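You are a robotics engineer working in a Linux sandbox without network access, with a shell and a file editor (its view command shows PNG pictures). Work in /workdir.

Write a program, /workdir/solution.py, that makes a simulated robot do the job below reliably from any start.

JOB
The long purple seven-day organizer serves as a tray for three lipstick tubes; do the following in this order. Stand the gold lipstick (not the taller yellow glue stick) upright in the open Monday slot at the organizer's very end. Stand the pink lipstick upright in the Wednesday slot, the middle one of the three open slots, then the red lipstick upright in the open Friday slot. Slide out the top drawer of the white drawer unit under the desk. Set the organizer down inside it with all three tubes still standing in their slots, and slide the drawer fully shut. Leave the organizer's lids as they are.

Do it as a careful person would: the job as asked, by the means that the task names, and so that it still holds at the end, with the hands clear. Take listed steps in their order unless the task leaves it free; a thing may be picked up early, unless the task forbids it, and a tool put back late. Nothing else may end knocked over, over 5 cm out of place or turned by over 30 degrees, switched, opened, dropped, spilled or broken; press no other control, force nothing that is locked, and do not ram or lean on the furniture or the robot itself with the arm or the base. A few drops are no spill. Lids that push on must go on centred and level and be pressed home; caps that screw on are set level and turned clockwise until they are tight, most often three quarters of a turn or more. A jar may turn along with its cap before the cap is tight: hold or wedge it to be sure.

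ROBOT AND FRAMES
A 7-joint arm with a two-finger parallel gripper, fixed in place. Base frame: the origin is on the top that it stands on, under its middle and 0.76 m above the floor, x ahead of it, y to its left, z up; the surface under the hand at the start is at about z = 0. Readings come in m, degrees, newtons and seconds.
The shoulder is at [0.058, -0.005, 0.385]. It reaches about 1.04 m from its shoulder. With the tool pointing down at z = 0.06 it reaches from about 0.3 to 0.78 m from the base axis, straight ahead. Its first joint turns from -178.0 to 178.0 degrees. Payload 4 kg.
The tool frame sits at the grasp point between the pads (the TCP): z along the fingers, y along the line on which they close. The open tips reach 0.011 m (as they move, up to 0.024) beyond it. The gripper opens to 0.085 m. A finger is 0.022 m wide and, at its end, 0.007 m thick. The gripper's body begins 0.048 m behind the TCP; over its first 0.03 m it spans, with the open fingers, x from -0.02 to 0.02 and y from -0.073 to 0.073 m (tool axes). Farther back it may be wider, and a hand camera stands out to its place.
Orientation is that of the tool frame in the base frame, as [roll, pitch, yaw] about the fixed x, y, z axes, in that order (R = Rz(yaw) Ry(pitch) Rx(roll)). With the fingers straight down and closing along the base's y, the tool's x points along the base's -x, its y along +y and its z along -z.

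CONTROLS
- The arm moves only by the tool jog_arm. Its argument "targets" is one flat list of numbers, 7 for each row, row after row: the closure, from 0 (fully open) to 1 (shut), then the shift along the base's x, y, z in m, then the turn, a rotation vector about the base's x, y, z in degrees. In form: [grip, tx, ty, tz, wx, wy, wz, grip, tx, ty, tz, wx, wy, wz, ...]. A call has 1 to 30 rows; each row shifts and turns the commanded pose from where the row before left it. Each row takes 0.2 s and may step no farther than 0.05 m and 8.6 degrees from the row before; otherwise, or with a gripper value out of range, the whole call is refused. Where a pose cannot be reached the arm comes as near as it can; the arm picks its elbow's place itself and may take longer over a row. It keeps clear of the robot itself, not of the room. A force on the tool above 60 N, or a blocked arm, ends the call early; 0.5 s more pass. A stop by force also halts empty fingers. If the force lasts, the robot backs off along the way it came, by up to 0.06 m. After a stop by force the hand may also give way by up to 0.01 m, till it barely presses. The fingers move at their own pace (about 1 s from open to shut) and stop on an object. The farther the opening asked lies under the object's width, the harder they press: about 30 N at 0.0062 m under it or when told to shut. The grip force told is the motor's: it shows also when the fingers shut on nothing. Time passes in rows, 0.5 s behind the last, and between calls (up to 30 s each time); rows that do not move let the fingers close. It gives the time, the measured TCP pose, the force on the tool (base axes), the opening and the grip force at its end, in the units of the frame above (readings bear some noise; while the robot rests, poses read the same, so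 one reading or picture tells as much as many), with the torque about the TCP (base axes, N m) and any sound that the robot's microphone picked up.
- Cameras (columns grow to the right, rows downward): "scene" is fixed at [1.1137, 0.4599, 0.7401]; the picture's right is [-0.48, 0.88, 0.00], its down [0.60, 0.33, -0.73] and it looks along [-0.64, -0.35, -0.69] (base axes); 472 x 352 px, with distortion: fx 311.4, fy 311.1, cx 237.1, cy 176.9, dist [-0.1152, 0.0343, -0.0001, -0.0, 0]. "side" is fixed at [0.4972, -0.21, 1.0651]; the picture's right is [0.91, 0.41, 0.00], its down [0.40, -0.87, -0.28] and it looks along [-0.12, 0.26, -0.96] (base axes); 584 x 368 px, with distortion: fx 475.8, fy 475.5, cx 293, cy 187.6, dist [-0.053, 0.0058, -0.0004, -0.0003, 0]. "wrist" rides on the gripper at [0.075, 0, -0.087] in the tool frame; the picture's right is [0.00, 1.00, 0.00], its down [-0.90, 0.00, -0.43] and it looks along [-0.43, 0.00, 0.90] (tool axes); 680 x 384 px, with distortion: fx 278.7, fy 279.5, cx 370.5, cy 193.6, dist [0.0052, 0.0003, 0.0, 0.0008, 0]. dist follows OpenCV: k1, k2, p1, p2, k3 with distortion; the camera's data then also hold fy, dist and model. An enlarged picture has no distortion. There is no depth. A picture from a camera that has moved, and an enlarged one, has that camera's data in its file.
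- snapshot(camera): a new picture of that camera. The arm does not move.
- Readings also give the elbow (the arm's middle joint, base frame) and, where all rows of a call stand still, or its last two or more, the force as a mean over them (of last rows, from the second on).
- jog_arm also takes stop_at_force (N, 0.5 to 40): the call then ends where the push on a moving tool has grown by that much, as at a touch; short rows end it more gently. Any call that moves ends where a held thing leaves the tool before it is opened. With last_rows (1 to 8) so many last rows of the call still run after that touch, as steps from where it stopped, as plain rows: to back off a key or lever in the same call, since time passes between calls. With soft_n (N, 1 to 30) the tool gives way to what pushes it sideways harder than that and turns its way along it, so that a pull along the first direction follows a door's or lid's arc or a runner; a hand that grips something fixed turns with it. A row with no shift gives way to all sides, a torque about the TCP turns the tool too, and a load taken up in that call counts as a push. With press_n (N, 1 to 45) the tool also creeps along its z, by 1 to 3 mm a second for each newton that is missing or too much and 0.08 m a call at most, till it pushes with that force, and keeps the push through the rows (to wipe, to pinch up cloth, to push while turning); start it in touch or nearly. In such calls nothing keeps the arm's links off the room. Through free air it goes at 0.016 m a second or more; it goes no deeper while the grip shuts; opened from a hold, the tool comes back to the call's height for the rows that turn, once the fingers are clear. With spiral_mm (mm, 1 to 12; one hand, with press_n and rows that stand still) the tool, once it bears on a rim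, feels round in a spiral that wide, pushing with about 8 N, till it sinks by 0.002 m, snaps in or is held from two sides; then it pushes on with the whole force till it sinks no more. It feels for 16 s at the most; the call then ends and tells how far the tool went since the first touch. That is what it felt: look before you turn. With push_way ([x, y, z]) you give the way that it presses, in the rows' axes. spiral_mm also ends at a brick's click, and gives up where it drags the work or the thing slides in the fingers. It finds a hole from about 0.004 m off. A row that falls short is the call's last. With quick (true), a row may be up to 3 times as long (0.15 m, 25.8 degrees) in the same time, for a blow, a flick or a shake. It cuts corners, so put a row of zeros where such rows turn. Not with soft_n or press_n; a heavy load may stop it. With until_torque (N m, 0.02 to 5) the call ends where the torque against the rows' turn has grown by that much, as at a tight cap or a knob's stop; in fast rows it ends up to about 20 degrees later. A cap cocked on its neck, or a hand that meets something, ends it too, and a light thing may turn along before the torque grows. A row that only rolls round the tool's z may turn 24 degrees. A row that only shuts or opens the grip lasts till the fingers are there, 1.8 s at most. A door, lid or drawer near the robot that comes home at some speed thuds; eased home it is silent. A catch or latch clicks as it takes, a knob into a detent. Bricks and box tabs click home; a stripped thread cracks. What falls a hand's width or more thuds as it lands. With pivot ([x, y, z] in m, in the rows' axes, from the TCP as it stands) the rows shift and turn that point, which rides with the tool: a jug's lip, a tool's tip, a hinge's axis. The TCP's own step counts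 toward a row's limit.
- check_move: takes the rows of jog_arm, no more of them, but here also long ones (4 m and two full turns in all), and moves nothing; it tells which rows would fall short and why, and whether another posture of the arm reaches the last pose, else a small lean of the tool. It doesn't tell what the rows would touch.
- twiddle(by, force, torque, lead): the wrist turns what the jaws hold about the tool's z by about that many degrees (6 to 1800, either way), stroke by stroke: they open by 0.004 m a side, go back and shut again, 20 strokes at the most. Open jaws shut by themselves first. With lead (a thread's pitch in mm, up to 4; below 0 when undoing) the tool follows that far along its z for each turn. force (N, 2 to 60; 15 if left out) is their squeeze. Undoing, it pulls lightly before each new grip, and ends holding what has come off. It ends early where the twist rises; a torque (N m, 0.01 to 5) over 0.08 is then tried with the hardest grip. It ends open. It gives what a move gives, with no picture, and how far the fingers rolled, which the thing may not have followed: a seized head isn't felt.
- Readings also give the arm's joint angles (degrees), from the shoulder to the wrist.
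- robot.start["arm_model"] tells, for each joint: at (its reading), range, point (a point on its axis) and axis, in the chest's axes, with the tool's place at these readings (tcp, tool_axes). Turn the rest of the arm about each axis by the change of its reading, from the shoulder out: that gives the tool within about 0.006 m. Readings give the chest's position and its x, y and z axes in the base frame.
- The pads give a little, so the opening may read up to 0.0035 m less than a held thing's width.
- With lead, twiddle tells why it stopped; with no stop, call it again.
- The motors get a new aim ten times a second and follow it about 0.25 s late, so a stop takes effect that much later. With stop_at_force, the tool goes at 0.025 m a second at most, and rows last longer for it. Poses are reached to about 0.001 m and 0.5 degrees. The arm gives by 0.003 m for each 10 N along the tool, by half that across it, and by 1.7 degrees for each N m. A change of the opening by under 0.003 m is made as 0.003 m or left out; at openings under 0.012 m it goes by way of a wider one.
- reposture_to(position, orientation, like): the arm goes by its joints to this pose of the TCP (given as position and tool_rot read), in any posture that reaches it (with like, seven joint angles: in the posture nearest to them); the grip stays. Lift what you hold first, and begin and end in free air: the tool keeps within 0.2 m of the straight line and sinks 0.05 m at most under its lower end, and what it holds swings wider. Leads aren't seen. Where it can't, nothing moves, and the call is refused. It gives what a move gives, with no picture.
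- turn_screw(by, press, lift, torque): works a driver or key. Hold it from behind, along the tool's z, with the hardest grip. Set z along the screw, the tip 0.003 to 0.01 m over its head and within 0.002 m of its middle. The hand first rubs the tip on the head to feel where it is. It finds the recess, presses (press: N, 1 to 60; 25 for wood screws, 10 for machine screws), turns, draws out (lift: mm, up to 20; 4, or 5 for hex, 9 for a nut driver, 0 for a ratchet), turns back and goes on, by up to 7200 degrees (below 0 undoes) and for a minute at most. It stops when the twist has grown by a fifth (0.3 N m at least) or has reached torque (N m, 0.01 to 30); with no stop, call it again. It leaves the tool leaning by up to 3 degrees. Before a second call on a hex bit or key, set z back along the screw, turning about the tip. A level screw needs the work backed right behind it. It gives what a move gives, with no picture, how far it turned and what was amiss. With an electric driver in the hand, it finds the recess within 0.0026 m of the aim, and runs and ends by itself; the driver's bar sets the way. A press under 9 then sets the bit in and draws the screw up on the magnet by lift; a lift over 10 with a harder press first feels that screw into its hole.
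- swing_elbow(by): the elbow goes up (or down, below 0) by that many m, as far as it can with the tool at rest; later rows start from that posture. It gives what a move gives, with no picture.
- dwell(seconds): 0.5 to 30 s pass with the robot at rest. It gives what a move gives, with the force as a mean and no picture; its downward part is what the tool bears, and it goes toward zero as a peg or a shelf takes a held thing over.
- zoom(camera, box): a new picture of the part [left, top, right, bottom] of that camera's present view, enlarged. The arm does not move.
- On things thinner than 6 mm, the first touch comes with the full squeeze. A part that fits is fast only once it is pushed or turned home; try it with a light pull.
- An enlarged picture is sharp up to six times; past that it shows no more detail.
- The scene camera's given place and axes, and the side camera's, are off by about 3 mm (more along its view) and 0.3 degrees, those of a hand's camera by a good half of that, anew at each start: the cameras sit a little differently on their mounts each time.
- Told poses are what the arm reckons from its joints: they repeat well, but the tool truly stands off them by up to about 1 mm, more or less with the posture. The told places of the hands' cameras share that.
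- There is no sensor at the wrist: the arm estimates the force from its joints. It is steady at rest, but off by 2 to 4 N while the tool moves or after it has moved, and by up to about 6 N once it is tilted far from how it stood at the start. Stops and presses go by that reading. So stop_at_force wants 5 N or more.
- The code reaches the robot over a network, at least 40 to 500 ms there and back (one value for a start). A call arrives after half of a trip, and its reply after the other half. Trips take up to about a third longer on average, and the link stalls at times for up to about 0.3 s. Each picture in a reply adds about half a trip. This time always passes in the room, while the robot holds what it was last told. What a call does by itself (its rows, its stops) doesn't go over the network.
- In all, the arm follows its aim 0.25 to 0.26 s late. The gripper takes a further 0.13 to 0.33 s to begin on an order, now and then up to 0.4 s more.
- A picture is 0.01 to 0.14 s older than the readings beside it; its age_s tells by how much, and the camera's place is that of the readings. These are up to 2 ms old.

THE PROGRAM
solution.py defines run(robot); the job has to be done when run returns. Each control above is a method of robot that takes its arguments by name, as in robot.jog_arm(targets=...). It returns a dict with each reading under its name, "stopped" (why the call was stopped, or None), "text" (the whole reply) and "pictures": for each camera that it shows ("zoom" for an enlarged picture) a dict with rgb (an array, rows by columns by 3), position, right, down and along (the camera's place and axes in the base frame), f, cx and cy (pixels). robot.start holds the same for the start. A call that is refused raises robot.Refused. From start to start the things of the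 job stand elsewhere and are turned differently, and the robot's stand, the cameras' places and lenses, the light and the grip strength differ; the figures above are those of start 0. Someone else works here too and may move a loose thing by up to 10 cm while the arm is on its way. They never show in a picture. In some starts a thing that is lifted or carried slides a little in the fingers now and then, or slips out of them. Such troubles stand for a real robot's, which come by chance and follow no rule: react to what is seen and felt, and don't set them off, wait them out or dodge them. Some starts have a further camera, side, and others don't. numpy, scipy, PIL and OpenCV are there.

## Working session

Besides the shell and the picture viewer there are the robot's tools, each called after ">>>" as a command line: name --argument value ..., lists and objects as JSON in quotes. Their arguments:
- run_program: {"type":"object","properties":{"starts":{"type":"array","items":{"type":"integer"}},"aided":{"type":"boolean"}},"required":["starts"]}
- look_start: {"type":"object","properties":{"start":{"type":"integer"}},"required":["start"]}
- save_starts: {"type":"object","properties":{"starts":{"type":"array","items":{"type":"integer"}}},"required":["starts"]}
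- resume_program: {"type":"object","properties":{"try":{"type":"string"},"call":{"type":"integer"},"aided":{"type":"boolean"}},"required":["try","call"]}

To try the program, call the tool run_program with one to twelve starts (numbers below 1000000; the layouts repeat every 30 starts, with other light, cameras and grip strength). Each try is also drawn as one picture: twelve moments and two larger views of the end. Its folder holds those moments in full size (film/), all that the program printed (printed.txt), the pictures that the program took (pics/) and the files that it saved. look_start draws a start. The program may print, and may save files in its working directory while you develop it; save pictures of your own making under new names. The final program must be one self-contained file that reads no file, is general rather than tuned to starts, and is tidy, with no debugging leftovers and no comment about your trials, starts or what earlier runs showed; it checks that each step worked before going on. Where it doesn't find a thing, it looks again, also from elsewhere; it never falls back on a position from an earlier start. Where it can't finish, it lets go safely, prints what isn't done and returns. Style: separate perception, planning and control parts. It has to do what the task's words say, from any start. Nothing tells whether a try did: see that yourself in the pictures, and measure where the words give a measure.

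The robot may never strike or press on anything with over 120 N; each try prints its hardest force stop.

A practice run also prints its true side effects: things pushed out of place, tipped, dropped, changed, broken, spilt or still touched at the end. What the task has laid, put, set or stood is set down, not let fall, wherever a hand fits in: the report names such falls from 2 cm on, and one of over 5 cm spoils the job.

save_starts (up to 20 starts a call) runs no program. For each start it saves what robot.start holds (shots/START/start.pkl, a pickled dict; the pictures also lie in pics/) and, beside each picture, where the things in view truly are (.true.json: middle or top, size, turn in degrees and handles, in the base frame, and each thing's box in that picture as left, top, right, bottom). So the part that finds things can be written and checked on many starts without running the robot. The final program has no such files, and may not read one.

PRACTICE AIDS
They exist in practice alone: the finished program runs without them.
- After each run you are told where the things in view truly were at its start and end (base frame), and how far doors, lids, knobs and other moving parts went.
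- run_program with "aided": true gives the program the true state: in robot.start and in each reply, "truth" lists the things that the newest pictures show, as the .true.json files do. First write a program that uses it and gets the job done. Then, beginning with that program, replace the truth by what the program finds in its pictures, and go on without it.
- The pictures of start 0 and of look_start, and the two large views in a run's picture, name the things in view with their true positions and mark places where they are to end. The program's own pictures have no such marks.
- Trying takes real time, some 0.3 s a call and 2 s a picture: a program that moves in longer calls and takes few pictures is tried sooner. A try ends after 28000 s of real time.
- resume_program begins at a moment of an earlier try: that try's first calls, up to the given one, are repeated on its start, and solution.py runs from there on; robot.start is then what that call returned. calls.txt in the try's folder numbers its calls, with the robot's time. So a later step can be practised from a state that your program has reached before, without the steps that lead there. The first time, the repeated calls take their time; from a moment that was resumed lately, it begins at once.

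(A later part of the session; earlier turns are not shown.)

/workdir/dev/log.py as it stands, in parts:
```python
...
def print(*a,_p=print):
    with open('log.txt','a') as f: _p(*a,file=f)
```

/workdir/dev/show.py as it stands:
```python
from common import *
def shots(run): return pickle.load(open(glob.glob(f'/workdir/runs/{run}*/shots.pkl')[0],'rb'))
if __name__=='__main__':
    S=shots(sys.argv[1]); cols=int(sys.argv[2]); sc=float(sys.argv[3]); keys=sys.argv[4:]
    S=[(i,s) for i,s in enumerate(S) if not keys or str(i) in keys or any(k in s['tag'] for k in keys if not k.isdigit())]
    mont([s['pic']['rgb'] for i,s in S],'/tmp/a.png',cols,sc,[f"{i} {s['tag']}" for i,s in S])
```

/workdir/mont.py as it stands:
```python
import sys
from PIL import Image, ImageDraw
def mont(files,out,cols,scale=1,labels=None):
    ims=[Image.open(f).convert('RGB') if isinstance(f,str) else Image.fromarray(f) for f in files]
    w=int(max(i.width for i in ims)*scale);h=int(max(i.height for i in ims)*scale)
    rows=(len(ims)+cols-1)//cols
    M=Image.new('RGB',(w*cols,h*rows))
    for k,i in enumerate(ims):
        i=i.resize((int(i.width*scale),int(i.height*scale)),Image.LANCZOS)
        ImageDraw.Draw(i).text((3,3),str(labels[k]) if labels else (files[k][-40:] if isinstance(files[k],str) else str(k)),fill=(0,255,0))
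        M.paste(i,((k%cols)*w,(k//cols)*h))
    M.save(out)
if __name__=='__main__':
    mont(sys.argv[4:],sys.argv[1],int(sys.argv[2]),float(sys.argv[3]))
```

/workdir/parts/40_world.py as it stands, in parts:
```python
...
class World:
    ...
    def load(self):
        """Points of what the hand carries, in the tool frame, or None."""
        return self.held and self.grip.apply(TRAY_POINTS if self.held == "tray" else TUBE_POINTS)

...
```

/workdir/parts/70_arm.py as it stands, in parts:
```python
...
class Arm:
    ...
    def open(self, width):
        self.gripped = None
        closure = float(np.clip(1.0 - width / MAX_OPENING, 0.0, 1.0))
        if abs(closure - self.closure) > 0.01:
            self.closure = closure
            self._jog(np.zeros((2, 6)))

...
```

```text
truly, at the start (base frame, m): lipstick middle [0.39, -0.05, 0.033], turned 0.0 degrees; pill organizer Monday cell top [0.71, 0.099, 0.004], turned -168.0 degrees; lipstick middle [0.55, -0.06, 0.033], turned 0.0 degrees; pill organizer Wednesday cell top [0.649, 0.086, 0.004], turned -168.0 degrees; lipstick middle [0.37, 0.04, 0.033], turned 0.0 degrees; pill organizer Friday cell top [0.589, 0.074, 0.004], turned -168.0 degrees; desk top drawer middle [0.665, -0.13, -0.171], slid to 0.0 (shut 0.0, open 0.447); pill organizer middle [0.619, 0.08, 0.01], turned -168.0 degrees; lipstick cap middle [0.55, -0.06, 0.052], turned 0.0 degrees; seal embosser lever middle [0.48, -0.168, 0.046], turned to -0.0 degrees (shut 0.0, open 7.0); lipstick cap middle [0.39, -0.05, 0.052], turned 0.0 degrees; pill organizer friday lid middle [0.596, 0.04, 0.039], turned to 125.0 degrees (shut 0.0, open 125.0); badge press lever middle [0.33, -0.207, 0.117], turned to -0.0 degrees (shut 0.0, open 21.0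); pill organizer sunday lid middle [0.527, 0.064, 0.022], turned to -0.0 degrees (shut 0.0, open 125.0); blank coaster middle [0.62, -0.14, 0.003], turned 0.0 degrees; pill organizer wednesday lid middle [0.656, 0.053, 0.039], turned to 125.0 degrees (shut 0.0, open 125.0)
truly, at the end (base frame, m): desk top drawer middle [0.665, -0.13, -0.171], slid to 0.0 (shut 0.0, open 0.447); pill organizer middle [0.565, -0.036, -0.196], turned -179.0 degrees; lipstick cap middle [0.535, -0.039, -0.151], turned -86.0 degrees; lipstick cap middle [0.596, -0.037, -0.151], turned -86.0 degrees; eraser middle [0.77, 0.01, 0.006], turned -150.0 degrees; crumpled paper middle [0.819, 0.076, 0.023], turned 40.0 degrees; pill organizer saturday lid middle [0.503, -0.034, -0.184], turned to -0.0 degrees (shut 0.0, open 125.0); pill organizer thursday lid middle [0.565, -0.033, -0.184], turned to -0.0 degrees (shut 0.0, open 125.0); pill organizer sunday lid middle [0.472, -0.034, -0.184], turned to -0.0 degrees (shut 0.0, open 125.0); lipstick cap middle [0.658, -0.036, -0.151], turned -86.0 degrees; pill organizer tuesday lid middle [0.627, -0.033, -0.184], turned to -0.0 degrees (shut 0.0, open 125.0); pill organizer friday lid middle [0.535, -0.071, -0.167], turned to 125.0 degrees (shut 0.0, open 125.0); pill organizer wednesday lid middle [0.597, -0.07, -0.167], turned to 125.0 degrees (shut 0.0, open 125.0); blank coaster middle [0.62, -0.14, 0.003], turned 0.0 degrees; pill organizer monday lid middle [0.659, -0.069, -0.167], turned to 125.0 degrees (shut 0.0, open 125.0); seal embosser lever middle [0.48, -0.168, 0.046], turned to -0.0 degrees (shut 0.0, open 7.0)
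truly, parts that move: desk top drawer slides from 0 (shut) to 447 (open) mm: 0 at the start, 0 to 302.1 on the way, 0 at the end; seal embosser lever turns from 0 (shut) to 7 (open) degrees: -0 at the start, -0 to -0 on the way, -0 at the end; pill organizer friday lid turns from 0 (shut) to 125 (open) degrees: 125 at the start, 125 to 125 on the way, 125 at the end; badge press lever turns from 0 (shut) to 21 (open) degrees: -0 at the start, -0 to -0 on the way, -0 at the end; pill organizer sunday lid turns from 0 (shut) to 125 (open) degrees: -0 at the start, -0 to -0 on the way, -0 at the end; pill organizer wednesday lid turns from 0 (shut) to 125 (open) degrees: 125 at the start, 125 to 125 on the way, 125 at the end; pill organizer saturday lid turns from 0 (shut) to 125 (open) degrees: -0 at the start, -0 to -0 on the way, -0 at the end; pill organizer thursday lid turns from 0 (shut) to 125 (open) degrees: -0 at the start, -0 to 1 on the way, -0 at the end
The job is done.

start 1511: the program ran to its end; ended at 347 s after 205 calls; force stops 0; side effects: none; picture: runs/063_start1511/film.png
truly, at the start (base frame, m): lipstick middle [0.44, -0.05, 0.033], turned 0.0 degrees; pill organizer Monday cell top [0.546, 0.04, 0.004], turned -15.0 degrees; lipstick middle [0.6, -0.06, 0.033], turned 0.0 degrees; pill organizer Wednesday cell top [0.606, 0.023, 0.004], turned -15.0 degrees; lipstick middle [0.42, 0.04, 0.033], turned 0.0 degrees; pill organizer Friday cell top [0.666, 0.007, 0.004], turned -15.0 degrees; desk top drawer middle [0.715, -0.13, -0.171], slid to 0.0 (shut 0.0, open 0.447); pill organizer middle [0.636, 0.015, 0.01], turned -15.0 degrees; lipstick cap middle [0.42, 0.04, 0.052], turned 0.0 degrees
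truly, at the end (base frame, m): lipstick middle [0.586, -0.029, -0.169], turned 91.0 degrees; desk top drawer middle [0.715, -0.13, -0.171], slid to 0.0 (shut 0.0, open 0.447); pill organizer middle [0.617, -0.03, -0.196], turned 0.0 degrees; pill organizer wednesday lid middle [0.586, 0.004, -0.167], turned to 125.0 degrees (shut 0.0, open 125.0); pill organizer monday lid middle [0.524, 0.004, -0.167], turned to 125.0 degrees (shut 0.0, open 125.0); pill organizer friday lid middle [0.648, 0.004, -0.167], turned to 125.0 degrees (shut 0.0, open 125.0); lipstick cap middle [0.586, -0.029, -0.151], turned 91.0 degrees; lipstick cap middle [0.645, -0.028, -0.151], turned 90.0 degrees; eraser middle [0.82, 0.01, 0.006], turned -150.0 degrees; crumpled paper middle [0.869, 0.076, 0.023], turned 40.0 degrees; pill organizer tuesday lid middle [0.555, -0.033, -0.184], turned to -0.0 degrees (shut 0.0, open 125.0); pill organizer thursday lid middle [0.617, -0.033, -0.184], turned to -0.0 degrees (shut 0.0, open 125.0); pill organizer saturday lid middle [0.679, -0.033, -0.184], turned to -0.0 degrees (shut 0.0, open 125.0); pill organizer sunday lid middle [0.71, -0.033, -0.184], turned to -0.0 degrees (shut 0.0, open 125.0); blank coaster middle [0.67, -0.14, 0.003], turned 0.0 degrees; seal embosser lever middle [0.53, -0.168, 0.046], turned to -0.0 degrees (shut 0.0, open 7.0)
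truly, parts that move: desk top drawer slides from 0 (shut) to 447 (open) mm: 0 at the start, 0 to 299.7 on the way, 0 at the end; pill organizer monday lid turns from 0 (shut) to 125 (open) degrees: 125 at the start, 125 to 125 on the way, 125 at the end; pill organizer wednesday lid turns from 0 (shut) to 125 (open) degrees: 125 at the start, 125 to 125 on the way, 125 at the end; pill organizer tuesday lid turns from 0 (shut) to 125 (open) degrees: -0 at the start, -0 to -0 on the way, -0 at the end; pill organizer friday lid turns from 0 (shut) to 125 (open) degrees: 125 at the start, 125 to 125 on the way, 125 at the end; pill organizer thursday lid turns from 0 (shut) to 125 (open) degrees: -0 at the start, -0 to 0.8 on the way, -0 at the end; badge press lever turns from 0 (shut) to 21 (open) degrees: -0 at the start, -0 to -0 on the way, -0 at the end; seal embosser lever turns from 0 (shut) to 7 (open) degrees: -0 at the start, -0 to -0 on the way, -0 at the end
The job is done.

start 1513: the program ran to its end; ended at 388 s after 205 calls; force stops 0; side effects: none; picture: runs/063_start1513/film.png
truly, at the start (base frame, m): lipstick middle [0.44, -0.05, 0.033], turned 0.0 degrees; pill organizer Monday cell top [0.485, 0.031, 0.004], turned 2.0 degrees; lipstick middle [0.6, -0.06, 0.033], turned 0.0 degrees; pill organizer Wednesday cell top [0.547, 0.034, 0.004], turned 2.0 degrees; lipstick middle [0.42, 0.04, 0.033], turned 0.0 degrees; pill organizer Friday cell top [0.609, 0.036, 0.004], turned 2.0 degrees; desk top drawer middle [0.715, -0.13, -0.171], slid to 0.0 (shut 0.0, open 0.447); pill organizer middle [0.578, 0.035, 0.01], turned 2.0 degrees; lipstick cap middle [0.42, 0.04, 0.052], turned 0.0 degrees; pill organizer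 monday lid middle [0.484, 0.065, 0.039], turned to 125.0 degrees (shut 0.0, open 125.0); pill organizer wednesday lid middle [0.546, 0.068, 0.039], turned to 125.0 degrees (shut 0.0, open 125.0); lipstick cap middle [0.44, -0.05, 0.052], turned 0.0 degrees; pill organizer tuesday lid middle [0.516, 0.029, 0.022], turned to -0.0 degrees (shut 0.0, open 125.0); pill organizer friday lid middle [0.608, 0.07, 0.039], turned to 125.0 degrees (shut 0.0, open 125.0); pill organizer thursday lid middle [0.578, 0.032, 0.022], turned to -0.0 degrees (shut 0.0, open 125.0); lipstick cap middle [0.6, -0.06, 0.052], turned 0.0 degrees
truly, at the end (base frame, m): desk top drawer middle [0.715, -0.13, -0.171], slid to 0.0 (shut 0.0, open 0.447); pill organizer middle [0.614, -0.032, -0.196], turned 1.0 degrees; pill organizer wednesday lid middle [0.583, 0.002, -0.167], turned to 125.0 degrees (shut 0.0, open 125.0); pill organizer monday lid middle [0.521, 0.002, -0.167], turned to 125.0 degrees (shut 0.0, open 125.0); pill organizer friday lid middle [0.645, 0.003, -0.167], turned to 125.0 degrees (shut 0.0, open 125.0); lipstick cap middle [0.584, -0.032, -0.151], turned -92.0 degrees; lipstick cap middle [0.521, -0.032, -0.151], turned 88.0 degrees; lipstick cap middle [0.642, -0.031, -0.151], turned -92.0 degrees; eraser middle [0.82, 0.01, 0.006], turned -150.0 degrees; crumpled paper middle [0.869, 0.076, 0.023], turned 40.0 degrees; pill organizer tuesday lid middle [0.552, -0.035, -0.184], turned to -0.0 degrees (shut 0.0, open 125.0); pill organizer thursday lid middle [0.614, -0.035, -0.184], turned to -0.0 degrees (shut 0.0, open 125.0); pill organizer saturday lid middle [0.676, -0.034, -0.184], turned to -0.0 degrees (shut 0.0, open 125.0); pill organizer sunday lid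 middle [0.707, -0.034, -0.184], turned to -0.0 degrees (shut 0.0, open 125.0); blank coaster middle [0.67, -0.14, 0.003], turned 0.0 degrees; seal embosser lever middle [0.53, -0.168, 0.046], turned to -0.0 degrees (shut 0.0, open 7.0)
truly, parts that move: desk top drawer slides from 0 (shut) to 447 (open) mm: 0 at the start, 0 to 300.3 on the way, 0 at the end; pill organizer monday lid turns from 0 (shut) to 125 (open) degrees: 125 at the start, 125 to 125 on the way, 125 at the end; pill organizer wednesday lid turns from 0 (shut) to 125 (open) degrees: 125 at the start, 125 to 125 on the way, 125 at the end; pill organizer tuesday lid turns from 0 (shut) to 125 (open) degrees: -0 at the start, -0 to -0 on the way, -0 at the end; pill organizer friday lid turns from 0 (shut) to 125 (open) degrees: 125 at the start, 125 to 125 on the way, 125 at the end; pill organizer thursday lid turns from 0 (shut) to 125 (open) degrees: -0 at the start, -0 to -0 on the way, -0 at the end; badge press lever turns from 0 (shut) to 21 (open) degrees: -0 at the start, -0 to -0 on the way, -0 at the end; seal embosser lever turns from 0 (shut) to 7 (open) degrees: -0 at the start, -0 to -0 on the way, -0 at the end
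The job is done.

start 1514: the program ran to its end; ended at 911 s after 540 calls; force stops 0; side effects: gold lipstick tipped; picture: runs/063_start1514/film.png
truly, at the start (base frame, m): lipstick middle [0.44, -0.05, 0.033], turned 0.0 degrees; pill organizer Monday cell top [0.574, 0.099, 0.004], turned -20.0 degrees; lipstick middle [0.6, -0.06, 0.033], turned 0.0 degrees; pill organizer Wednesday cell top [0.633, 0.078, 0.004], turned -20.0 degrees; lipstick middle [0.42, 0.04, 0.033], turned 0.0 degrees; pill organizer Friday cell top [0.691, 0.058, 0.004], turned -20.0 degrees; desk top drawer middle [0.715, -0.13, -0.171], slid to 0.0 (shut 0.0, open 0.447); pill organizer middle [0.662, 0.068, 0.01], turned -20.0 degrees; pill organizer monday lid middle [0.586, 0.131, 0.039], turned to 125.0 degrees (shut 0.0, open 125.0); lipstick cap middle [0.42, 0.04, 0.052], turned 0.0 degrees
truly, at the end (base frame, m): lipstick middle [0.557, 0.068, 0.023], turned -122.0 degrees; pill organizer Monday cell top [0.573, 0.112, 0.004], turned -22.0 degrees; lipstick middle [0.629, 0.095, 0.037], turned -77.0 degrees; pill organizer Wednesday cell top [0.63, 0.088, 0.004], turned -22.0 degrees; lipstick middle [0.42, 0.04, 0.033], turned 0.0 degrees; pill organizer Friday cell top [0.687, 0.064, 0.004], turned -22.0 degrees; desk top drawer middle [0.715, -0.13, -0.171], slid to 0.0 (shut 0.0, open 0.447); pill organizer middle [0.659, 0.076, 0.01], turned -22.0 degrees; lipstick cap middle [0.629, 0.095, 0.056], turned -77.0 degrees; lipstick cap middle [0.548, 0.053, 0.017], turned -122.0 degrees; pill organizer tuesday lid middle [0.6, 0.097, 0.022], turned to -0.0 degrees (shut 0.0, open 125.0); pill organizer monday lid middle [0.586, 0.143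, 0.039], turned to 124.9 degrees (shut 0.0, open 125.0); lipstick cap middle [0.42, 0.04, 0.052], turned 0.0 degrees; pill organizer wednesday lid middle [0.643, 0.12, 0.039], turned to 124.9 degrees (shut 0.0, open 125.0); pill organizer thursday lid middle [0.658, 0.074, 0.022], turned to -0.0 degrees (shut 0.0, open 125.0); pill organizer friday lid middle [0.7, 0.096, 0.039], turned to 124.8 degrees (shut 0.0, open 125.0)
truly, parts that move: desk top drawer slides from 0 (shut) to 447 (open) mm: 0 at the start, 0 to 0 on the way, 0 at the end; pill organizer monday lid turns from 0 (shut) to 125 (open) degrees: 125 at the start, 124.9 to 125 on the way, 124.9 at the end; pill organizer wednesday lid turns from 0 (shut) to 125 (open) degrees: 125 at the start, 124.8 to 125 on the way, 124.9 at the end; pill organizer tuesday lid turns from 0 (shut) to 125 (open) degrees: -0 at the start, -0 to -0 on the way, -0 at the end; pill organizer friday lid turns from 0 (shut) to 125 (open) degrees: 125 at the start, 124.8 to 125 on the way, 124.8 at the end; pill organizer thursday lid turns from 0 (shut) to 125 (open) degrees: -0 at the start, -0 to -0 on the way, -0 at the end; pill organizer saturday lid turns from 0 (shut) to 125 (open) degrees: -0 at the start, -0 to -0 on the way, -0 at the end; seal embosser lever turns from 0 (shut) to 7 (open) degrees: -0 at the start, -0 to -0 on the way, -0 at the end
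Trouble: the hand did not get to [0.633 0.078 0.077]: it fell short
Trouble: there is no clear way to a free place
Trouble: there is no clear way to a free place
Trouble: there is no clear way to a free place
Trouble: there is no clear way to a free place
Trouble: there is no clear way to a free place
Trouble: there is no clear way to a free place
Trouble: there is no clear way to a free place
Trouble: there is no clear way to a free place
Trouble: there is no clear way to a free place
Trouble: there is no clear way to a free place
Not done: standing the gold tube in its slot, standing the red tube in its slot, putting the organizer in the drawer, shutting the drawer on it.

start 1516: the program ran to its end; ended at 429 s after 205 calls; force stops 0; side effects: none; picture: runs/063_start1516/film.png
truly, at the start (base frame, m): lipstick middle [0.39, -0.05, 0.033], turned 0.0 degrees; pill organizer Monday cell top [0.575, 0.099, 0.004], turned -148.0 degrees; lipstick middle [0.55, -0.06, 0.033], turned 0.0 degrees; pill organizer Wednesday cell top [0.522, 0.066, 0.004], turned -148.0 degrees; lipstick middle [0.37, 0.04, 0.033], turned 0.0 degrees; pill organizer Friday cell top [0.47, 0.034, 0.004], turned -148.0 degrees; desk top drawer middle [0.665, -0.13, -0.171], slid to 0.0 (shut 0.0, open 0.447); pill organizer middle [0.496, 0.05, 0.01], turned -148.0 degrees; pill organizer wednesday lid middle [0.54, 0.037, 0.039], turned to 125.0 degrees (shut 0.0, open 125.0); pill organizer friday lid middle [0.487, 0.005, 0.039], turned to 125.0 degrees (shut 0.0, open 125.0); lipstick cap middle [0.55, -0.06, 0.052], turned 0.0 degrees; pill organizer monday lid middle [0.593, 0.07, 0.039], turned to 125.0 degrees (shut 0.0, open 125.0); pill organizer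 thursday lid middle [0.494, 0.053, 0.022], turned to -0.0 degrees (shut 0.0, open 125.0); pill organizer tuesday lid middle [0.547, 0.085, 0.022], turned to -0.0 degrees (shut 0.0, open 125.0); lipstick cap middle [0.37, 0.04, 0.052], turned 0.0 degrees; pill organizer saturday lid middle [0.442, 0.02, 0.022], turned to -0.0 degrees (shut 0.0, open 125.0)
truly, at the end (base frame, m): lipstick middle [0.595, -0.032, -0.169], turned -92.0 degrees; desk top drawer middle [0.665, -0.13, -0.171], slid to 0.0 (shut 0.0, open 0.447); pill organizer middle [0.565, -0.03, -0.196], turned -180.0 degrees; lipstick cap middle [0.537, -0.032, -0.151], turned -92.0 degrees; lipstick cap middle [0.595, -0.032, -0.151], turned -92.0 degrees; eraser middle [0.77, 0.01, 0.006], turned -150.0 degrees; pill organizer saturday lid middle [0.503, -0.028, -0.184], turned to -0.0 degrees (shut 0.0, open 125.0); crumpled paper middle [0.819, 0.076, 0.023], turned 40.0 degrees; pill organizer thursday lid middle [0.565, -0.027, -0.184], turned to -0.0 degrees (shut 0.0, open 125.0); pill organizer sunday lid middle [0.472, -0.028, -0.184], turned to -0.0 degrees (shut 0.0, open 125.0); lipstick cap middle [0.657, -0.031, -0.151], turned -76.0 degrees; pill organizer tuesday lid middle [0.627, -0.027, -0.184], turned to -0.0 degrees (shut 0.0, open 125.0); pill organizer friday lid middle [0.534, -0.065, -0.167], turned to 125.0 degrees (shut 0.0, open 125.0); pill organizer wednesday lid middle [0.596, -0.064, -0.167], turned to 125.0 degrees (shut 0.0, open 125.0); pill organizer monday lid middle [0.658, -0.064, -0.167], turned to 125.0 degrees (shut 0.0, open 125.0); blank coaster middle [0.62, -0.14, 0.003], turned 0.0 degrees
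truly, parts that move: desk top drawer slides from 0 (shut) to 447 (open) mm: 0 at the start, 0 to 299.6 on the way, 0 at the end; pill organizer wednesday lid turns from 0 (shut) to 125 (open) degrees: 125 at the start, 125 to 125 on the way, 125 at the end; pill organizer friday lid turns from 0 (shut) to 125 (open) degrees: 125 at the start, 125 to 125 on the way, 125 at the end; pill organizer monday lid turns from 0 (shut) to 125 (open) degrees: 125 at the start, 125 to 125 on the way, 125 at the end; pill organizer thursday lid turns from 0 (shut) to 125 (open) degrees: -0 at the start, -0 to -0 on the way, -0 at the end; pill organizer tuesday lid turns from 0 (shut) to 125 (open) degrees: -0 at the start, -0 to -0 on the way, -0 at the end; pill organizer saturday lid turns from 0 (shut) to 125 (open) degrees: -0 at the start, -0 to -0 on the way, -0 at the end; pill organizer sunday lid turns from 0 (shut) to 125 (open) degrees: -0 at the start, -0 to -0 on the way, -0 at the end
The job is done.

start 1518: the program ran to its end; ended at 459 s after 229 calls; force stops 0; side effects: none; picture: runs/063_start1518/film.png
truly, at the start (base frame, m): lipstick middle [0.44, -0.05, 0.033], turned 0.0 degrees; pill organizer Monday cell top [0.498, 0.108, 0.004], turned -13.0 degrees; lipstick middle [0.6, -0.06, 0.033], turned 0.0 degrees; pill organizer Wednesday cell top [0.558, 0.093, 0.004], turned -13.0 degrees; lipstick middle [0.42, 0.04, 0.033], turned 0.0 degrees; pill organizer Friday cell top [0.618, 0.079, 0.004], turned -13.0 degrees; desk top drawer middle [0.715, -0.13, -0.171], slid to 0.0 (shut 0.0, open 0.447); pill organizer middle [0.588, 0.086, 0.01], turned -13.0 degrees; pill organizer wednesday lid middle [0.566, 0.126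, 0.039], turned to 125.0 degrees (shut 0.0, open 125.0); pill organizer monday lid middle [0.505, 0.141, 0.039], turned to 125.0 degrees (shut 0.0, open 125.0); lipstick cap middle [0.42, 0.04, 0.052], turned 0.0 degrees; pill organizer friday lid middle [0.626, 0.112, 0.039], turned to 125.0 degrees (shut 0.0, open 125.0); pill organizer tuesday lid middle [0.527, 0.097, 0.022], turned to -0.0 degrees (shut 0.0, open 125.0); pill organizer thursday lid middle [0.587, 0.083, 0.022], turned to -0.0 degrees (shut 0.0, open 125.0); lipstick cap middle [0.6, -0.06, 0.052], turned 0.0 degrees; lipstick cap middle [0.44, -0.05, 0.052], turned 0.0 degrees
truly, at the end (base frame, m): lipstick middle [0.524, -0.027, -0.169], turned 89.0 degrees; lipstick middle [0.649, -0.028, -0.169], turned 89.0 degrees; desk top drawer middle [0.715, -0.13, -0.171], slid to 0.0 (shut 0.0, open 0.447); pill organizer middle [0.615, -0.03, -0.196], turned 0.0 degrees; pill organizer wednesday lid middle [0.584, 0.004, -0.167], turned to 125.0 degrees (shut 0.0, open 125.0); pill organizer monday lid middle [0.522, 0.004, -0.167], turned to 125.0 degrees (shut 0.0, open 125.0); pill organizer friday lid middle [0.646, 0.004, -0.167], turned to 125.0 degrees (shut 0.0, open 125.0); lipstick cap middle [0.584, -0.028, -0.151], turned 88.0 degrees; lipstick cap middle [0.524, -0.027, -0.151], turned 89.0 degrees; lipstick cap middle [0.649, -0.028, -0.151], turned 89.0 degrees; eraser middle [0.82, 0.01, 0.006], turned -150.0 degrees; crumpled paper middle [0.869, 0.076, 0.023], turned 40.0 degrees; pill organizer tuesday lid middle [0.553, -0.033, -0.184], turned to -0.0 degrees (shut 0.0, open 125.0); pill organizer thursday lid middle [0.615, -0.033, -0.184], turned to -0.0 degrees (shut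 0.0, open 125.0); pill organizer saturday lid middle [0.677, -0.033, -0.184], turned to -0.0 degrees (shut 0.0, open 125.0); pill organizer sunday lid middle [0.708, -0.033, -0.184], turned to -0.0 degrees (shut 0.0, open 125.0)
truly, parts that move: desk top drawer slides from 0 (shut) to 447 (open) mm: 0 at the start, 0 to 300.6 on the way, 0 at the end; pill organizer wednesday lid turns from 0 (shut) to 125 (open) degrees: 125 at the start, 125 to 125 on the way, 125 at the end; pill organizer monday lid turns from 0 (shut) to 125 (open) degrees: 125 at the start, 125 to 125 on the way, 125 at the end; pill organizer friday lid turns from 0 (shut) to 125 (open) degrees: 125 at the start, 125 to 125 on the way, 125 at the end; pill organizer tuesday lid turns from 0 (shut) to 125 (open) degrees: -0 at the start, -0 to -0 on the way, -0 at the end; pill organizer thursday lid turns from 0 (shut) to 125 (open) degrees: -0 at the start, -0 to 8.9 on the way, -0 at the end; pill organizer saturday lid turns from 0 (shut) to 125 (open) degrees: -0 at the start, -0 to -0 on the way, -0 at the end; badge press lever turns from 0 (shut) to 21 (open) degrees: -0 at the start, -0 to -0 on the way, -0 at the end
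The job is done.
```

View /workdir/runs/063_start1514/film.png

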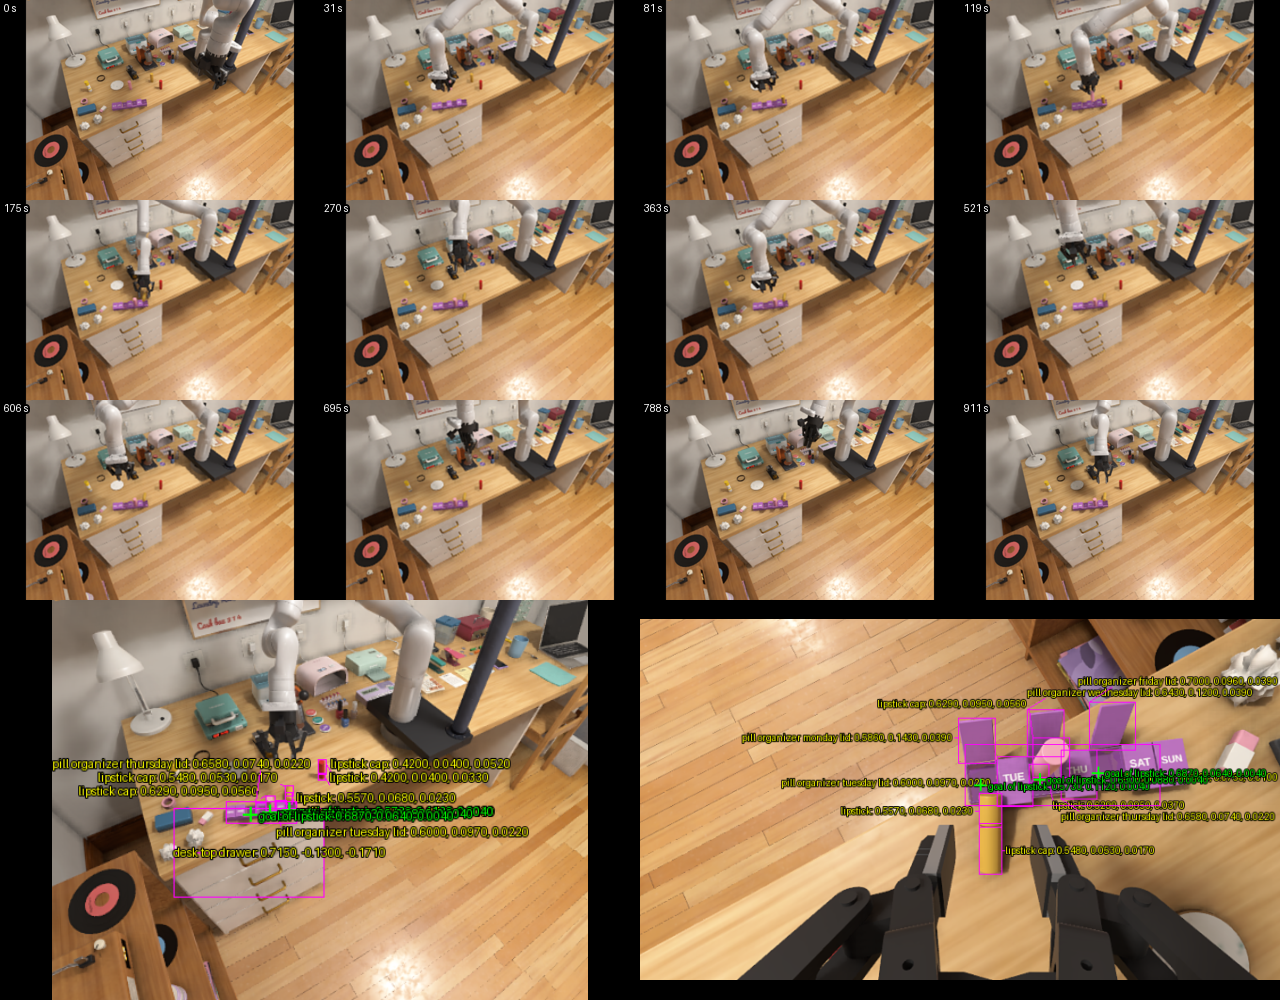

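```bash
cd /workdir && sed -n 1,150p runs/063_start1514/calls.txt | awk '{printf "%s:%s:%s ", $1,$2,$4}'; echo; python3 - <<'P'
import json,glob
for f in sorted(glob.glob('runs/063_start1514/pics/*.json'))[:60]:
    c=json.load(open(f)); print(f.split('/')[-1], [round(x,3) for x in c['position']], [round(x,2) for x in c['along']])
P
```

```text
1:0.1:snapshot 2:1.3:jog_arm 3:2.5:jog_arm 4:10.1:reposture_to 5:12.1:jog_arm 6:14.6:jog_arm 7:15.6:jog_arm 8:15.8:snapshot 9:18.1:jog_arm 10:18.2:snapshot 11:20.5:jog_arm 12:20.7:snapshot 13:25.4:snapshot 14:25.6:snapshot 15:26.1:check_move 16:28.8:jog_arm 17:31.0:jog_arm 18:31.1:snapshot 19:31.9:check_move 20:35.8:jog_arm 21:35.9:snapshot 22:38.4:check_move 23:40.0:jog_arm 24:42.5:jog_arm 25:43.8:jog_arm 26:43.9:snapshot 27:45.4:jog_arm 28:48.5:jog_arm 29:50.6:jog_arm 30:52.4:jog_arm 31:52.6:snapshot 32:53.0:check_move 33:54.7:jog_arm 34:58.0:jog_arm 35:58.1:snapshot 36:60.8:jog_arm 37:60.9:snapshot 38:63.3:jog_arm 39:66.8:jog_arm 40:66.9:snapshot 41:69.2:jog_arm 42:70.7:jog_arm 43:72.7:jog_arm 44:72.9:snapshot 45:74.6:jog_arm 46:74.8:check_move 47:75.8:jog_arm 48:77.4:jog_arm 49:77.6:snapshot 50:79.6:check_move 51:81.0:jog_arm 52:84.1:jog_arm 53:85.3:jog_arm 54:85.4:snapshot 55:87.1:jog_arm 56:90.4:jog_arm 57:92.7:jog_arm 58:94.5:jog_arm 59:94.7:snapshot 60:95.2:check_move 61:96.9:jog_arm 62:100.1:jog_arm 63:100.2:snapshot 64:103.1:jog_arm 65:103.2:snapshot 66:105.5:jog_arm 67:109.1:jog_arm 68:109.2:snapshot 69:111.9:jog_arm 70:113.3:jog_arm 71:115.4:jog_arm 72:115.5:snapshot 73:117.2:jog_arm 74:119.5:jog_arm 75:119.7:check_move 76:120.8:jog_arm 77:121.8:jog_arm 78:121.9:snapshot 79:125.2:jog_arm 80:126.8:dwell 81:127.5:check_move 82:128.8:jog_arm 83:130.3:jog_arm 84:131.9:jog_arm 85:134.2:jog_arm 86:135.8:jog_arm 87:136.8:jog_arm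 88:138.5:jog_arm 89:140.3:jog_arm 90:144.1:reposture_to 91:144.3:check_move 92:147.3:jog_arm 93:149.3:jog_arm 94:149.5:snapshot 95:150.3:check_move 96:151.3:jog_arm 97:153.0:jog_arm 98:153.1:snapshot 99:153.3:zoom 100:153.6:check_move 101:157.4:jog_arm 102:157.6:snapshot 103:157.8:zoom 104:164.1:check_move 105:165.5:jog_arm 106:169.0:jog_arm 107:170.5:jog_arm 108:170.6:snapshot 109:172.2:jog_arm 110:175.5:jog_arm 111:177.8:jog_arm 112:179.6:jog_arm 113:179.8:snapshot 114:182.2:dwell 115:185.1:jog_arm 116:186.5:jog_arm 117:189.6:jog_arm 118:191.2:jog_arm 119:192.2:jog_arm 120:193.9:jog_arm 121:195.3:jog_arm 122:199.3:reposture_to 123:199.4:check_move 124:202.3:jog_arm 125:204.3:jog_arm 126:204.5:snapshot 127:206.8:jog_arm 128:207.9:jog_arm 129:209.5:jog_arm 130:211.3:jog_arm 131:215.0:reposture_to 132:216.7:jog_arm 133:218.5:jog_arm 134:219.6:jog_arm 135:219.8:snapshot 136:222.1:jog_arm 137:222.2:snapshot 138:224.6:jog_arm 139:224.7:snapshot 140:227.8:snapshot 141:228.0:snapshot 142:228.5:check_move 143:230.5:jog_arm 144:232.8:jog_arm 145:232.9:snapshot 146:233.1:zoom 147:233.3:check_move 148:236.0:jog_arm 149:236.1:snapshot 150:236.3:zoom 
000_scene.json [0.779, 0.665, 0.797] [-0.31, -0.53, -0.79]
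000_side.json [0.475, 0.016, 1.082] [-0.06, 0.12, -0.99]
000_wrist.json [0.313, 0.368, 0.437] [0.43, 0.0, -0.9]
001_scene.json [0.779, 0.665, 0.797] [-0.31, -0.53, -0.79]
010_wrist.json [0.604, 0.163, 0.451] [-0.09, -0.01, -1.0]
012_wrist.json [0.604, -0.038, 0.451] [-0.09, -0.01, -1.0]
014_wrist.json [0.416, 0.044, 0.451] [-0.09, -0.01, -1.0]
016_scene.json [0.779, 0.665, 0.797] [-0.31, -0.53, -0.79]
017_side.json [0.475, 0.016, 1.082] [-0.06, 0.12, -0.99]
022_wrist.json [0.698, 0.119, 0.241] [-0.24, -0.36, -0.9]
025_wrist.json [0.711, 0.021, 0.24] [-0.31, 0.3, -0.9]
032_wrist.json [0.517, -0.053, 0.205] [-0.43, 0.0, -0.9]
038_wrist.json [0.514, -0.05, 0.186] [-0.43, 0.0, -0.9]
043_wrist.json [0.595, 0.173, 0.24] [-0.11, -0.41, -0.9]
045_wrist.json [0.594, 0.172, 0.186] [-0.11, -0.41, -0.9]
049_wrist.json [0.594, 0.173, 0.15] [-0.11, -0.41, -0.9]
054_wrist.json [0.594, 0.173, 0.181] [-0.11, -0.41, -0.9]
060_wrist.json [0.684, 0.129, 0.241] [-0.14, -0.4, -0.9]
066_wrist.json [0.675, -0.062, 0.206] [-0.42, -0.0, -0.91]
073_wrist.json [0.676, -0.058, 0.186] [-0.43, -0.0, -0.9]
078_wrist.json [0.653, 0.006, 0.24] [-0.12, 0.41, -0.9]
080_wrist.json [0.653, 0.008, 0.186] [-0.12, 0.41, -0.9]
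084_wrist.json [0.654, 0.005, 0.15] [-0.12, 0.41, -0.9]
089_wrist.json [0.654, 0.005, 0.181] [-0.12, 0.41, -0.9]
096_wrist.json [0.654, 0.006, 0.241] [-0.12, 0.41, -0.9]
115_wrist.json [0.684, 0.13, 0.24] [-0.15, -0.4, -0.9]
120_wrist.json [0.586, 0.174, 0.253] [-0.07, -0.42, -0.9]
121_zoom.json [0.586, 0.174, 0.253] [-0.07, -0.42, -0.9]
124_wrist.json [0.638, 0.087, 0.252] [-0.41, 0.15, -0.9]
125_zoom.json [0.638, 0.087, 0.252] [-0.41, 0.15, -0.9]
131_wrist.json [0.557, 0.066, 0.203] [0.08, 0.12, -0.99]
137_wrist.json [0.559, 0.066, 0.184] [0.07, 0.12, -0.99]
152_wrist.json [0.683, 0.136, 0.24] [-0.16, -0.4, -0.9]
163_wrist.json [0.606, 0.17, 0.451] [-0.09, -0.01, -1.0]
165_wrist.json [0.609, -0.03, 0.451] [-0.09, -0.01, -1.0]
167_wrist.json [0.419, 0.049, 0.45] [-0.09, -0.01, -1.0]
168_scene.json [0.779, 0.665, 0.797] [-0.31, -0.53, -0.79]
169_side.json [0.475, 0.016, 1.082] [-0.06, 0.12, -0.99]
173_wrist.json [0.612, 0.104, 0.222] [-0.35, -0.26, -0.9]
174_zoom.json [0.612, 0.104, 0.222] [-0.35, -0.26, -0.9]
177_wrist.json [0.619, 0.038, 0.222] [-0.39, 0.17, -0.9]
178_zoom.json [0.619, 0.038, 0.222] [-0.39, 0.17, -0.9]
184_wrist.json [0.558, 0.068, 0.203] [0.07, 0.1, -0.99]
190_wrist.json [0.559, 0.066, 0.183] [0.07, 0.11, -0.99]
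204_wrist.json [0.683, 0.135, 0.24] [-0.16, -0.4, -0.9]
214_wrist.json [0.607, 0.17, 0.45] [-0.1, -0.01, -1.0]
217_wrist.json [0.61, -0.031, 0.451] [-0.09, -0.01, -1.0]
219_wrist.json [0.42, 0.048, 0.45] [-0.09, -0.01, -1.0]
220_scene.json [0.779, 0.665, 0.797] [-0.31, -0.53, -0.79]
221_side.json [0.475, 0.016, 1.082] [-0.06, 0.12, -0.99]
225_wrist.json [0.613, 0.104, 0.222] [-0.35, -0.26, -0.9]
226_zoom.json [0.613, 0.104, 0.223] [-0.35, -0.26, -0.9]
229_wrist.json [0.619, 0.039, 0.222] [-0.39, 0.17, -0.91]
230_zoom.json [0.619, 0.039, 0.223] [-0.39, 0.17, -0.91]
236_wrist.json [0.557, 0.067, 0.203] [0.07, 0.12, -0.99]
241_wrist.json [0.557, 0.065, 0.183] [0.07, 0.12, -0.99]
256_wrist.json [0.682, 0.135, 0.241] [-0.15, -0.4, -0.9]
265_wrist.json [0.606, 0.171, 0.451] [-0.09, -0.01, -1.0]
267_wrist.json [0.61, -0.032, 0.451] [-0.09, -0.0, -1.0]
270_wrist.json [0.42, 0.05, 0.451] [-0.1, -0.02, -0.99]
```

```bash
cd /workdir && python3 - <<'P'
from PIL import Image,ImageDraw
d='runs/063_start1514/pics/'
names=['080','084','089','096','115','137']
W=Image.new('RGB',(680*2,384*3))
for i,n in enumerate(names):
    im=Image.open(d+n+'_wrist.png').convert('RGB'); ImageDraw.Draw(im).text((5,5),n,fill=(0,0,255)); W.paste(im,(680*(i%2),384*(i//2)))
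W.save('/tmp/a.png')
P
```

```text
(no output)
```

View /tmp/a.png

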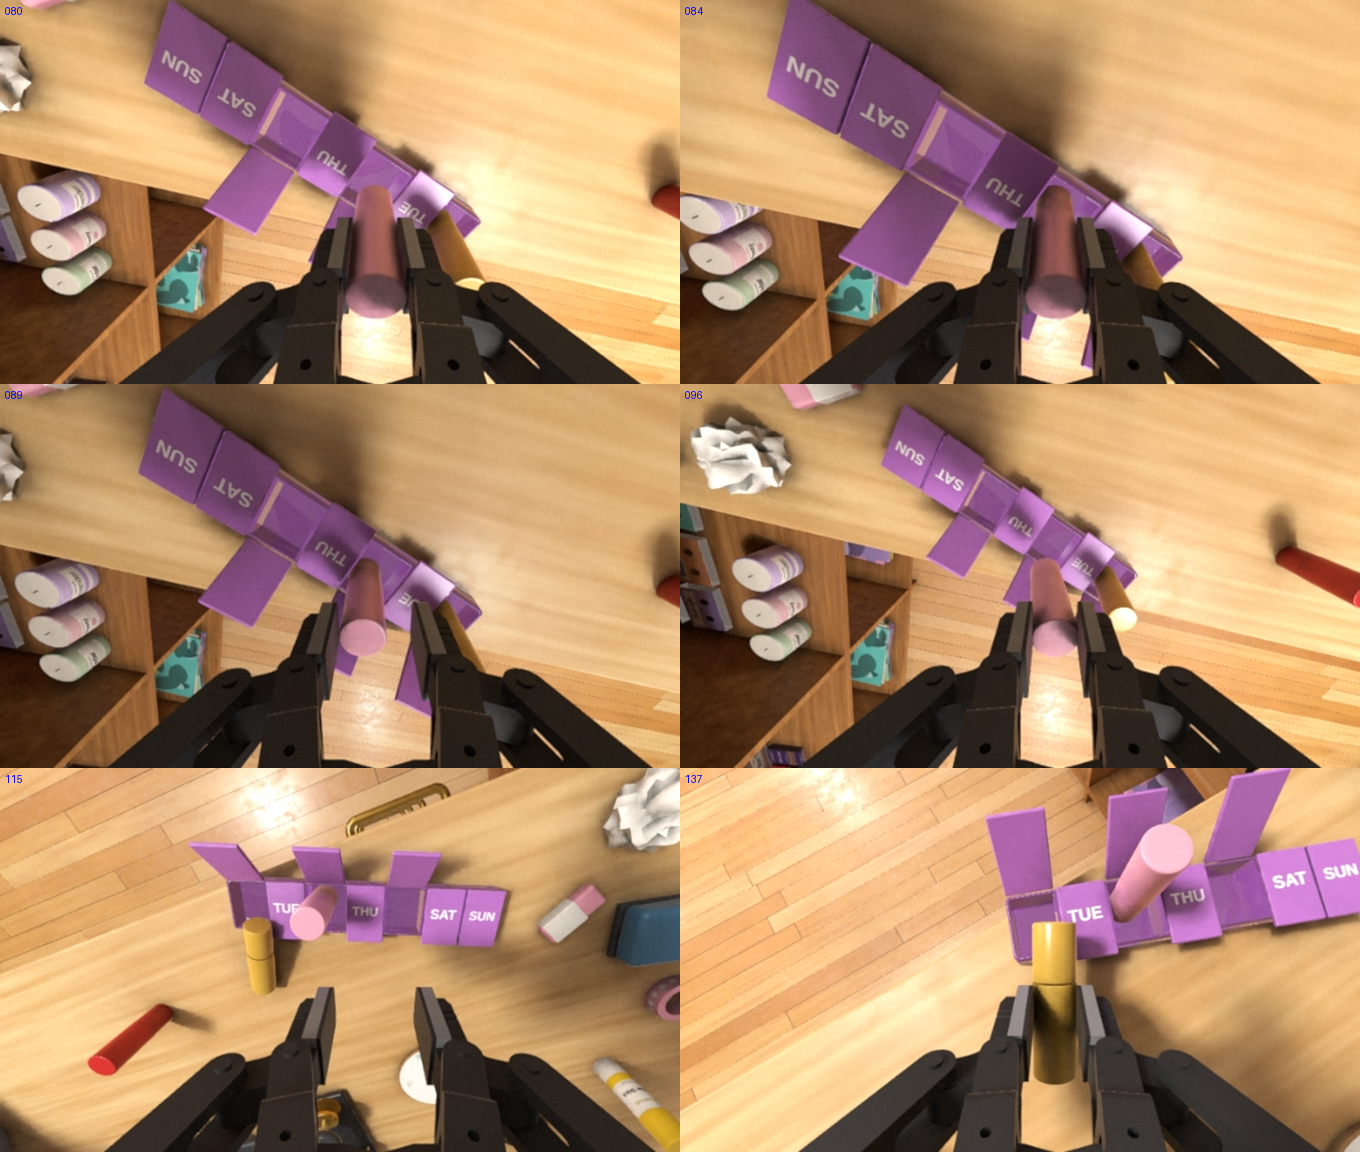

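```bash
cd /workdir && ls runs/*/shots.pkl 2>/dev/null | wc -l; ls -d runs/*/pics | wc -l; ls runs/*/shots.pkl | sed 's/runs\///; s/\/shots.pkl//' | tr '\n' ' '; echo; grep -l "tube_clings  True" runs/*/log.txt; cat dev/common.py | head -40; cat runs/063_start1514/pics/089_wrist.json; nproc
```

```text
95
14
006_start1 007_start1 007_start21 007_start4 008_start0 008_start15 008_start17 008_start2 008_start20 008_start22 008_start24 008_start3 008_start6 008_start8 009_start0 010_start1 010_start14 010_start17 010_start21 010_start23 010_start25 010_start6 010_start8 012_start21 012_start3 012_start6 016_start21 016_start31 016_start38 016_start45 018_start1 018_start2 018_start9 019_start0 019_start10 019_start3 019_start4 019_start5 019_start7 020_start1033 020_start2045 020_start3066 020_start4117 020_start5229 020_start6340 020_start7451 020_start8562 021_start8 022_start8 023_start8 024_start8 025_start11 025_start12 025_start13 025_start2 025_start6 026_start11 026_start14 026_start15 026_start17 026_start6 028_start11 028_start16 028_start18 028_start26 028_start27 029_start16 029_start18 029_start27 029_start29 030_start301 030_start314 030_start316 030_start318 030_start322 030_start323 030_start327 030_start329 035_start30011 035_start30077 035_start617 035_start621 037_start30081 037_start617 039_start617 040_start617 044_start912 045_start906 046_start906 047_start912 050_start906 051_start906 052_start617 053_start906 062_start906 
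import glob,json,pickle,sys,os
import numpy as np
from PIL import Image
sys.path.insert(0,'/workdir')
from mont import mont
def load_parts(g):
    for f in sorted(glob.glob('/workdir/parts/*.py')):
        exec(compile(open(f).read(),f,'exec'),g)
def loadpic(path):
    path=path.replace('.png','')
    d=json.load(open(path+'.json'))
    d={k:(np.array(v) if isinstance(v,list) else v) for k,v in d.items()}
    d['rgb']=np.array(Image.open(path+'.png').convert('RGB'))
    return d
def start(s): return pickle.load(open(f'/workdir/shots/{s}/start.pkl','rb'))
def truth(s):
    T={}
    for f in glob.glob(f'/workdir/shots/{s}/pics/*.true.json'):
        for t in json.load(open(f))['things']:
            T.setdefault(t['name'],[])
            if t.get('centre',t.get('top')) not in [u.get('centre',u.get('top')) for u in T[t['name']]]: T[t['name']].append(t)
    return T
def onplane(p,uv,n,d):
    r=p['along']+p['right']*(uv[0]-p['cx'])/p['f']+p['down']*(uv[1]-p['cy'])/p['f']
    n=np.array(n,float); return p['position']+r*(d-n@p['position'])/(n@r)
np.set_printoptions(precision=4,suppress=True,linewidth=160)
def layout(s):
    """true desk frame (origin under handle centre at y=0), organizer xy/yaw, lipsticks"""
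    T=truth(s%30); s=s%30
    o=T['pill organizer'][0]
    out=np.array([0,1.,0]) if s not in (17,21) else np.array([-1,1.,0])/2**.5
    along=np.cross(out,[0,0,1.])
    ref={'gold':(-0.275,-0.05),'pink':(-0.115,-0.06),'red':(-0.295,0.04)}
    ls=[np.array(t['centre'])*[1,1,0] for t in T['lipstick']]
    best=None
    for n,(x,y) in ref.items():
        org=ls[0]-x*along-y*out
        P={m:org+a*along+b*out for m,(a,b) in ref.items()}
        e=sum(min(np.linalg.norm(l-p) for p in P.values()) for l in ls)
        if best is None or e<best[0]: best=(e,org,P)
{"position": [0.6538, 0.0055, 0.1807], "right": [-0.9658, -0.259, 0.0052], "down": [-0.2317, 0.8726, 0.43], "along": [-0.1158, 0.4141, -0.9028], "f": 278.7, "cx": 370.5, "cy": 193.6, "fy": 279.5, "dist": [0.0052, 0.0003, 0.0, 0.0008, 0], "model": "radial", "age_s": 0.049}2
```

```bash
cd /workdir && grep -h "tube_clings" runs/*/log.txt | awk '{print $1,$2,$3}' | sort | uniq -c; grep -l "tube_clings.*True" runs/*/log.txt; cat dev/c1.py | head -40; echo ----; cat dev/c2.py | head -40; grep -l "clings" dev/*.py
```

```text
     94 tube_clings ['gold'] False
      1 tube_clings ['gold'] True
     53 tube_clings ['pink'] False
     46 tube_clings ['red'] False
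runs/018_start0/log.txt
from show import *
load_parts(globals())
def hullmask(v,pts,er=1):
    uv=v.project(pts); m=np.zeros((v.height,v.width),np.uint8)
    if np.abs(uv).max()>3000: return m>0
    cv2.fillConvexPoly(m,np.round(cv2.convexHull(uv.astype(np.float32))*16).astype(np.int32),1,8,4)
    return cv2.erode(m,np.ones((2*er+1,2*er+1),np.uint8))>0
a=np.linspace(0,6.283,24)
def cyl(c,z0=0.0,z1=0.075,r=0.0105): return np.array([[c[0]+r*np.cos(t),c[1]+r*np.sin(t),z] for t in a for z in (z0,z1)])
rows={}
for s in range(30):
    S=start(s); T=truth(s)
    o=T['pill organizer'][0]; O=level_pose(*o['centre'][:2],0,o['yaw'])
    Y=layout(s); ls=[Y['tubes'][n] for n in ('gold','pink','red')]; g,k,r=0,1,2
    for cam,p in S['pictures'].items():
        v=View(p); rgb=cv2.GaussianBlur(v.rgb.astype(np.float32),(0,0),0.7)
        L=np.log(rgb+8); ch=np.dstack([L[...,0]-L[...,1],L[...,2]-L[...,1],rgb.max(2)])
        M={'gold':hullmask(v,cyl(ls[g])),'pink':hullmask(v,cyl(ls[k])),'red':hullmask(v,cyl(ls[r])),
           'org':hullmask(v,O.apply([[x,y,z] for x in(-.108,.108) for y in (-.02,.02) for z in (0,.02)])),
           'wood':hullmask(v,cyl((ls[g]+ls[r]+ls[k])/3+0.0,0,0.001,0.025))}
        for n,m in M.items():
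            if m.sum()>15: rows.setdefault((cam,n),[]).append(np.r_[s,np.median(ch[m],0),np.percentile(ch[m][:,:2],[15,85],axis=0).T.ravel()])
for k in sorted(rows):
    A=np.array(rows[k]); print(k,len(A),'rg',np.percentile(A[:,1],[0,10,50,90,100]).round(2),'bg',np.percentile(A[:,2],[0,10,50,90,100]).round(2),'v',np.percentile(A[:,3],[0,50,100]).round(),'within',np.median(A[:,4:],0).round(2))
----
from show import *
load_parts(globals())
ims=[]
for run,ids in (('008_start0',(3,14,24,26)),('008_start8',(0,22,35,43))):
    S=shots(run)
    for i in ids:
        rgb=S[i]['pic']['rgb']; f=cv2.GaussianBlur(rgb.astype(np.float32),(0,0),0.7)
        L=np.log(f+8); rg=L[...,0]-L[...,1]; bg=L[...,2]-L[...,1]
        col=lambda a,lo,hi: cv2.applyColorMap(np.clip((a-lo)/(hi-lo)*255,0,255).astype(np.uint8),cv2.COLORMAP_TURBO)[...,::-1]
        ims+= [rgb,col(rg,-0.1,1.1),col(bg,-1,0.6)]
mont(ims[:12],'/tmp/a.png',3,0.9); mont(ims[12:],'/tmp/b.png',3,0.9)
dev/wrap.py
```

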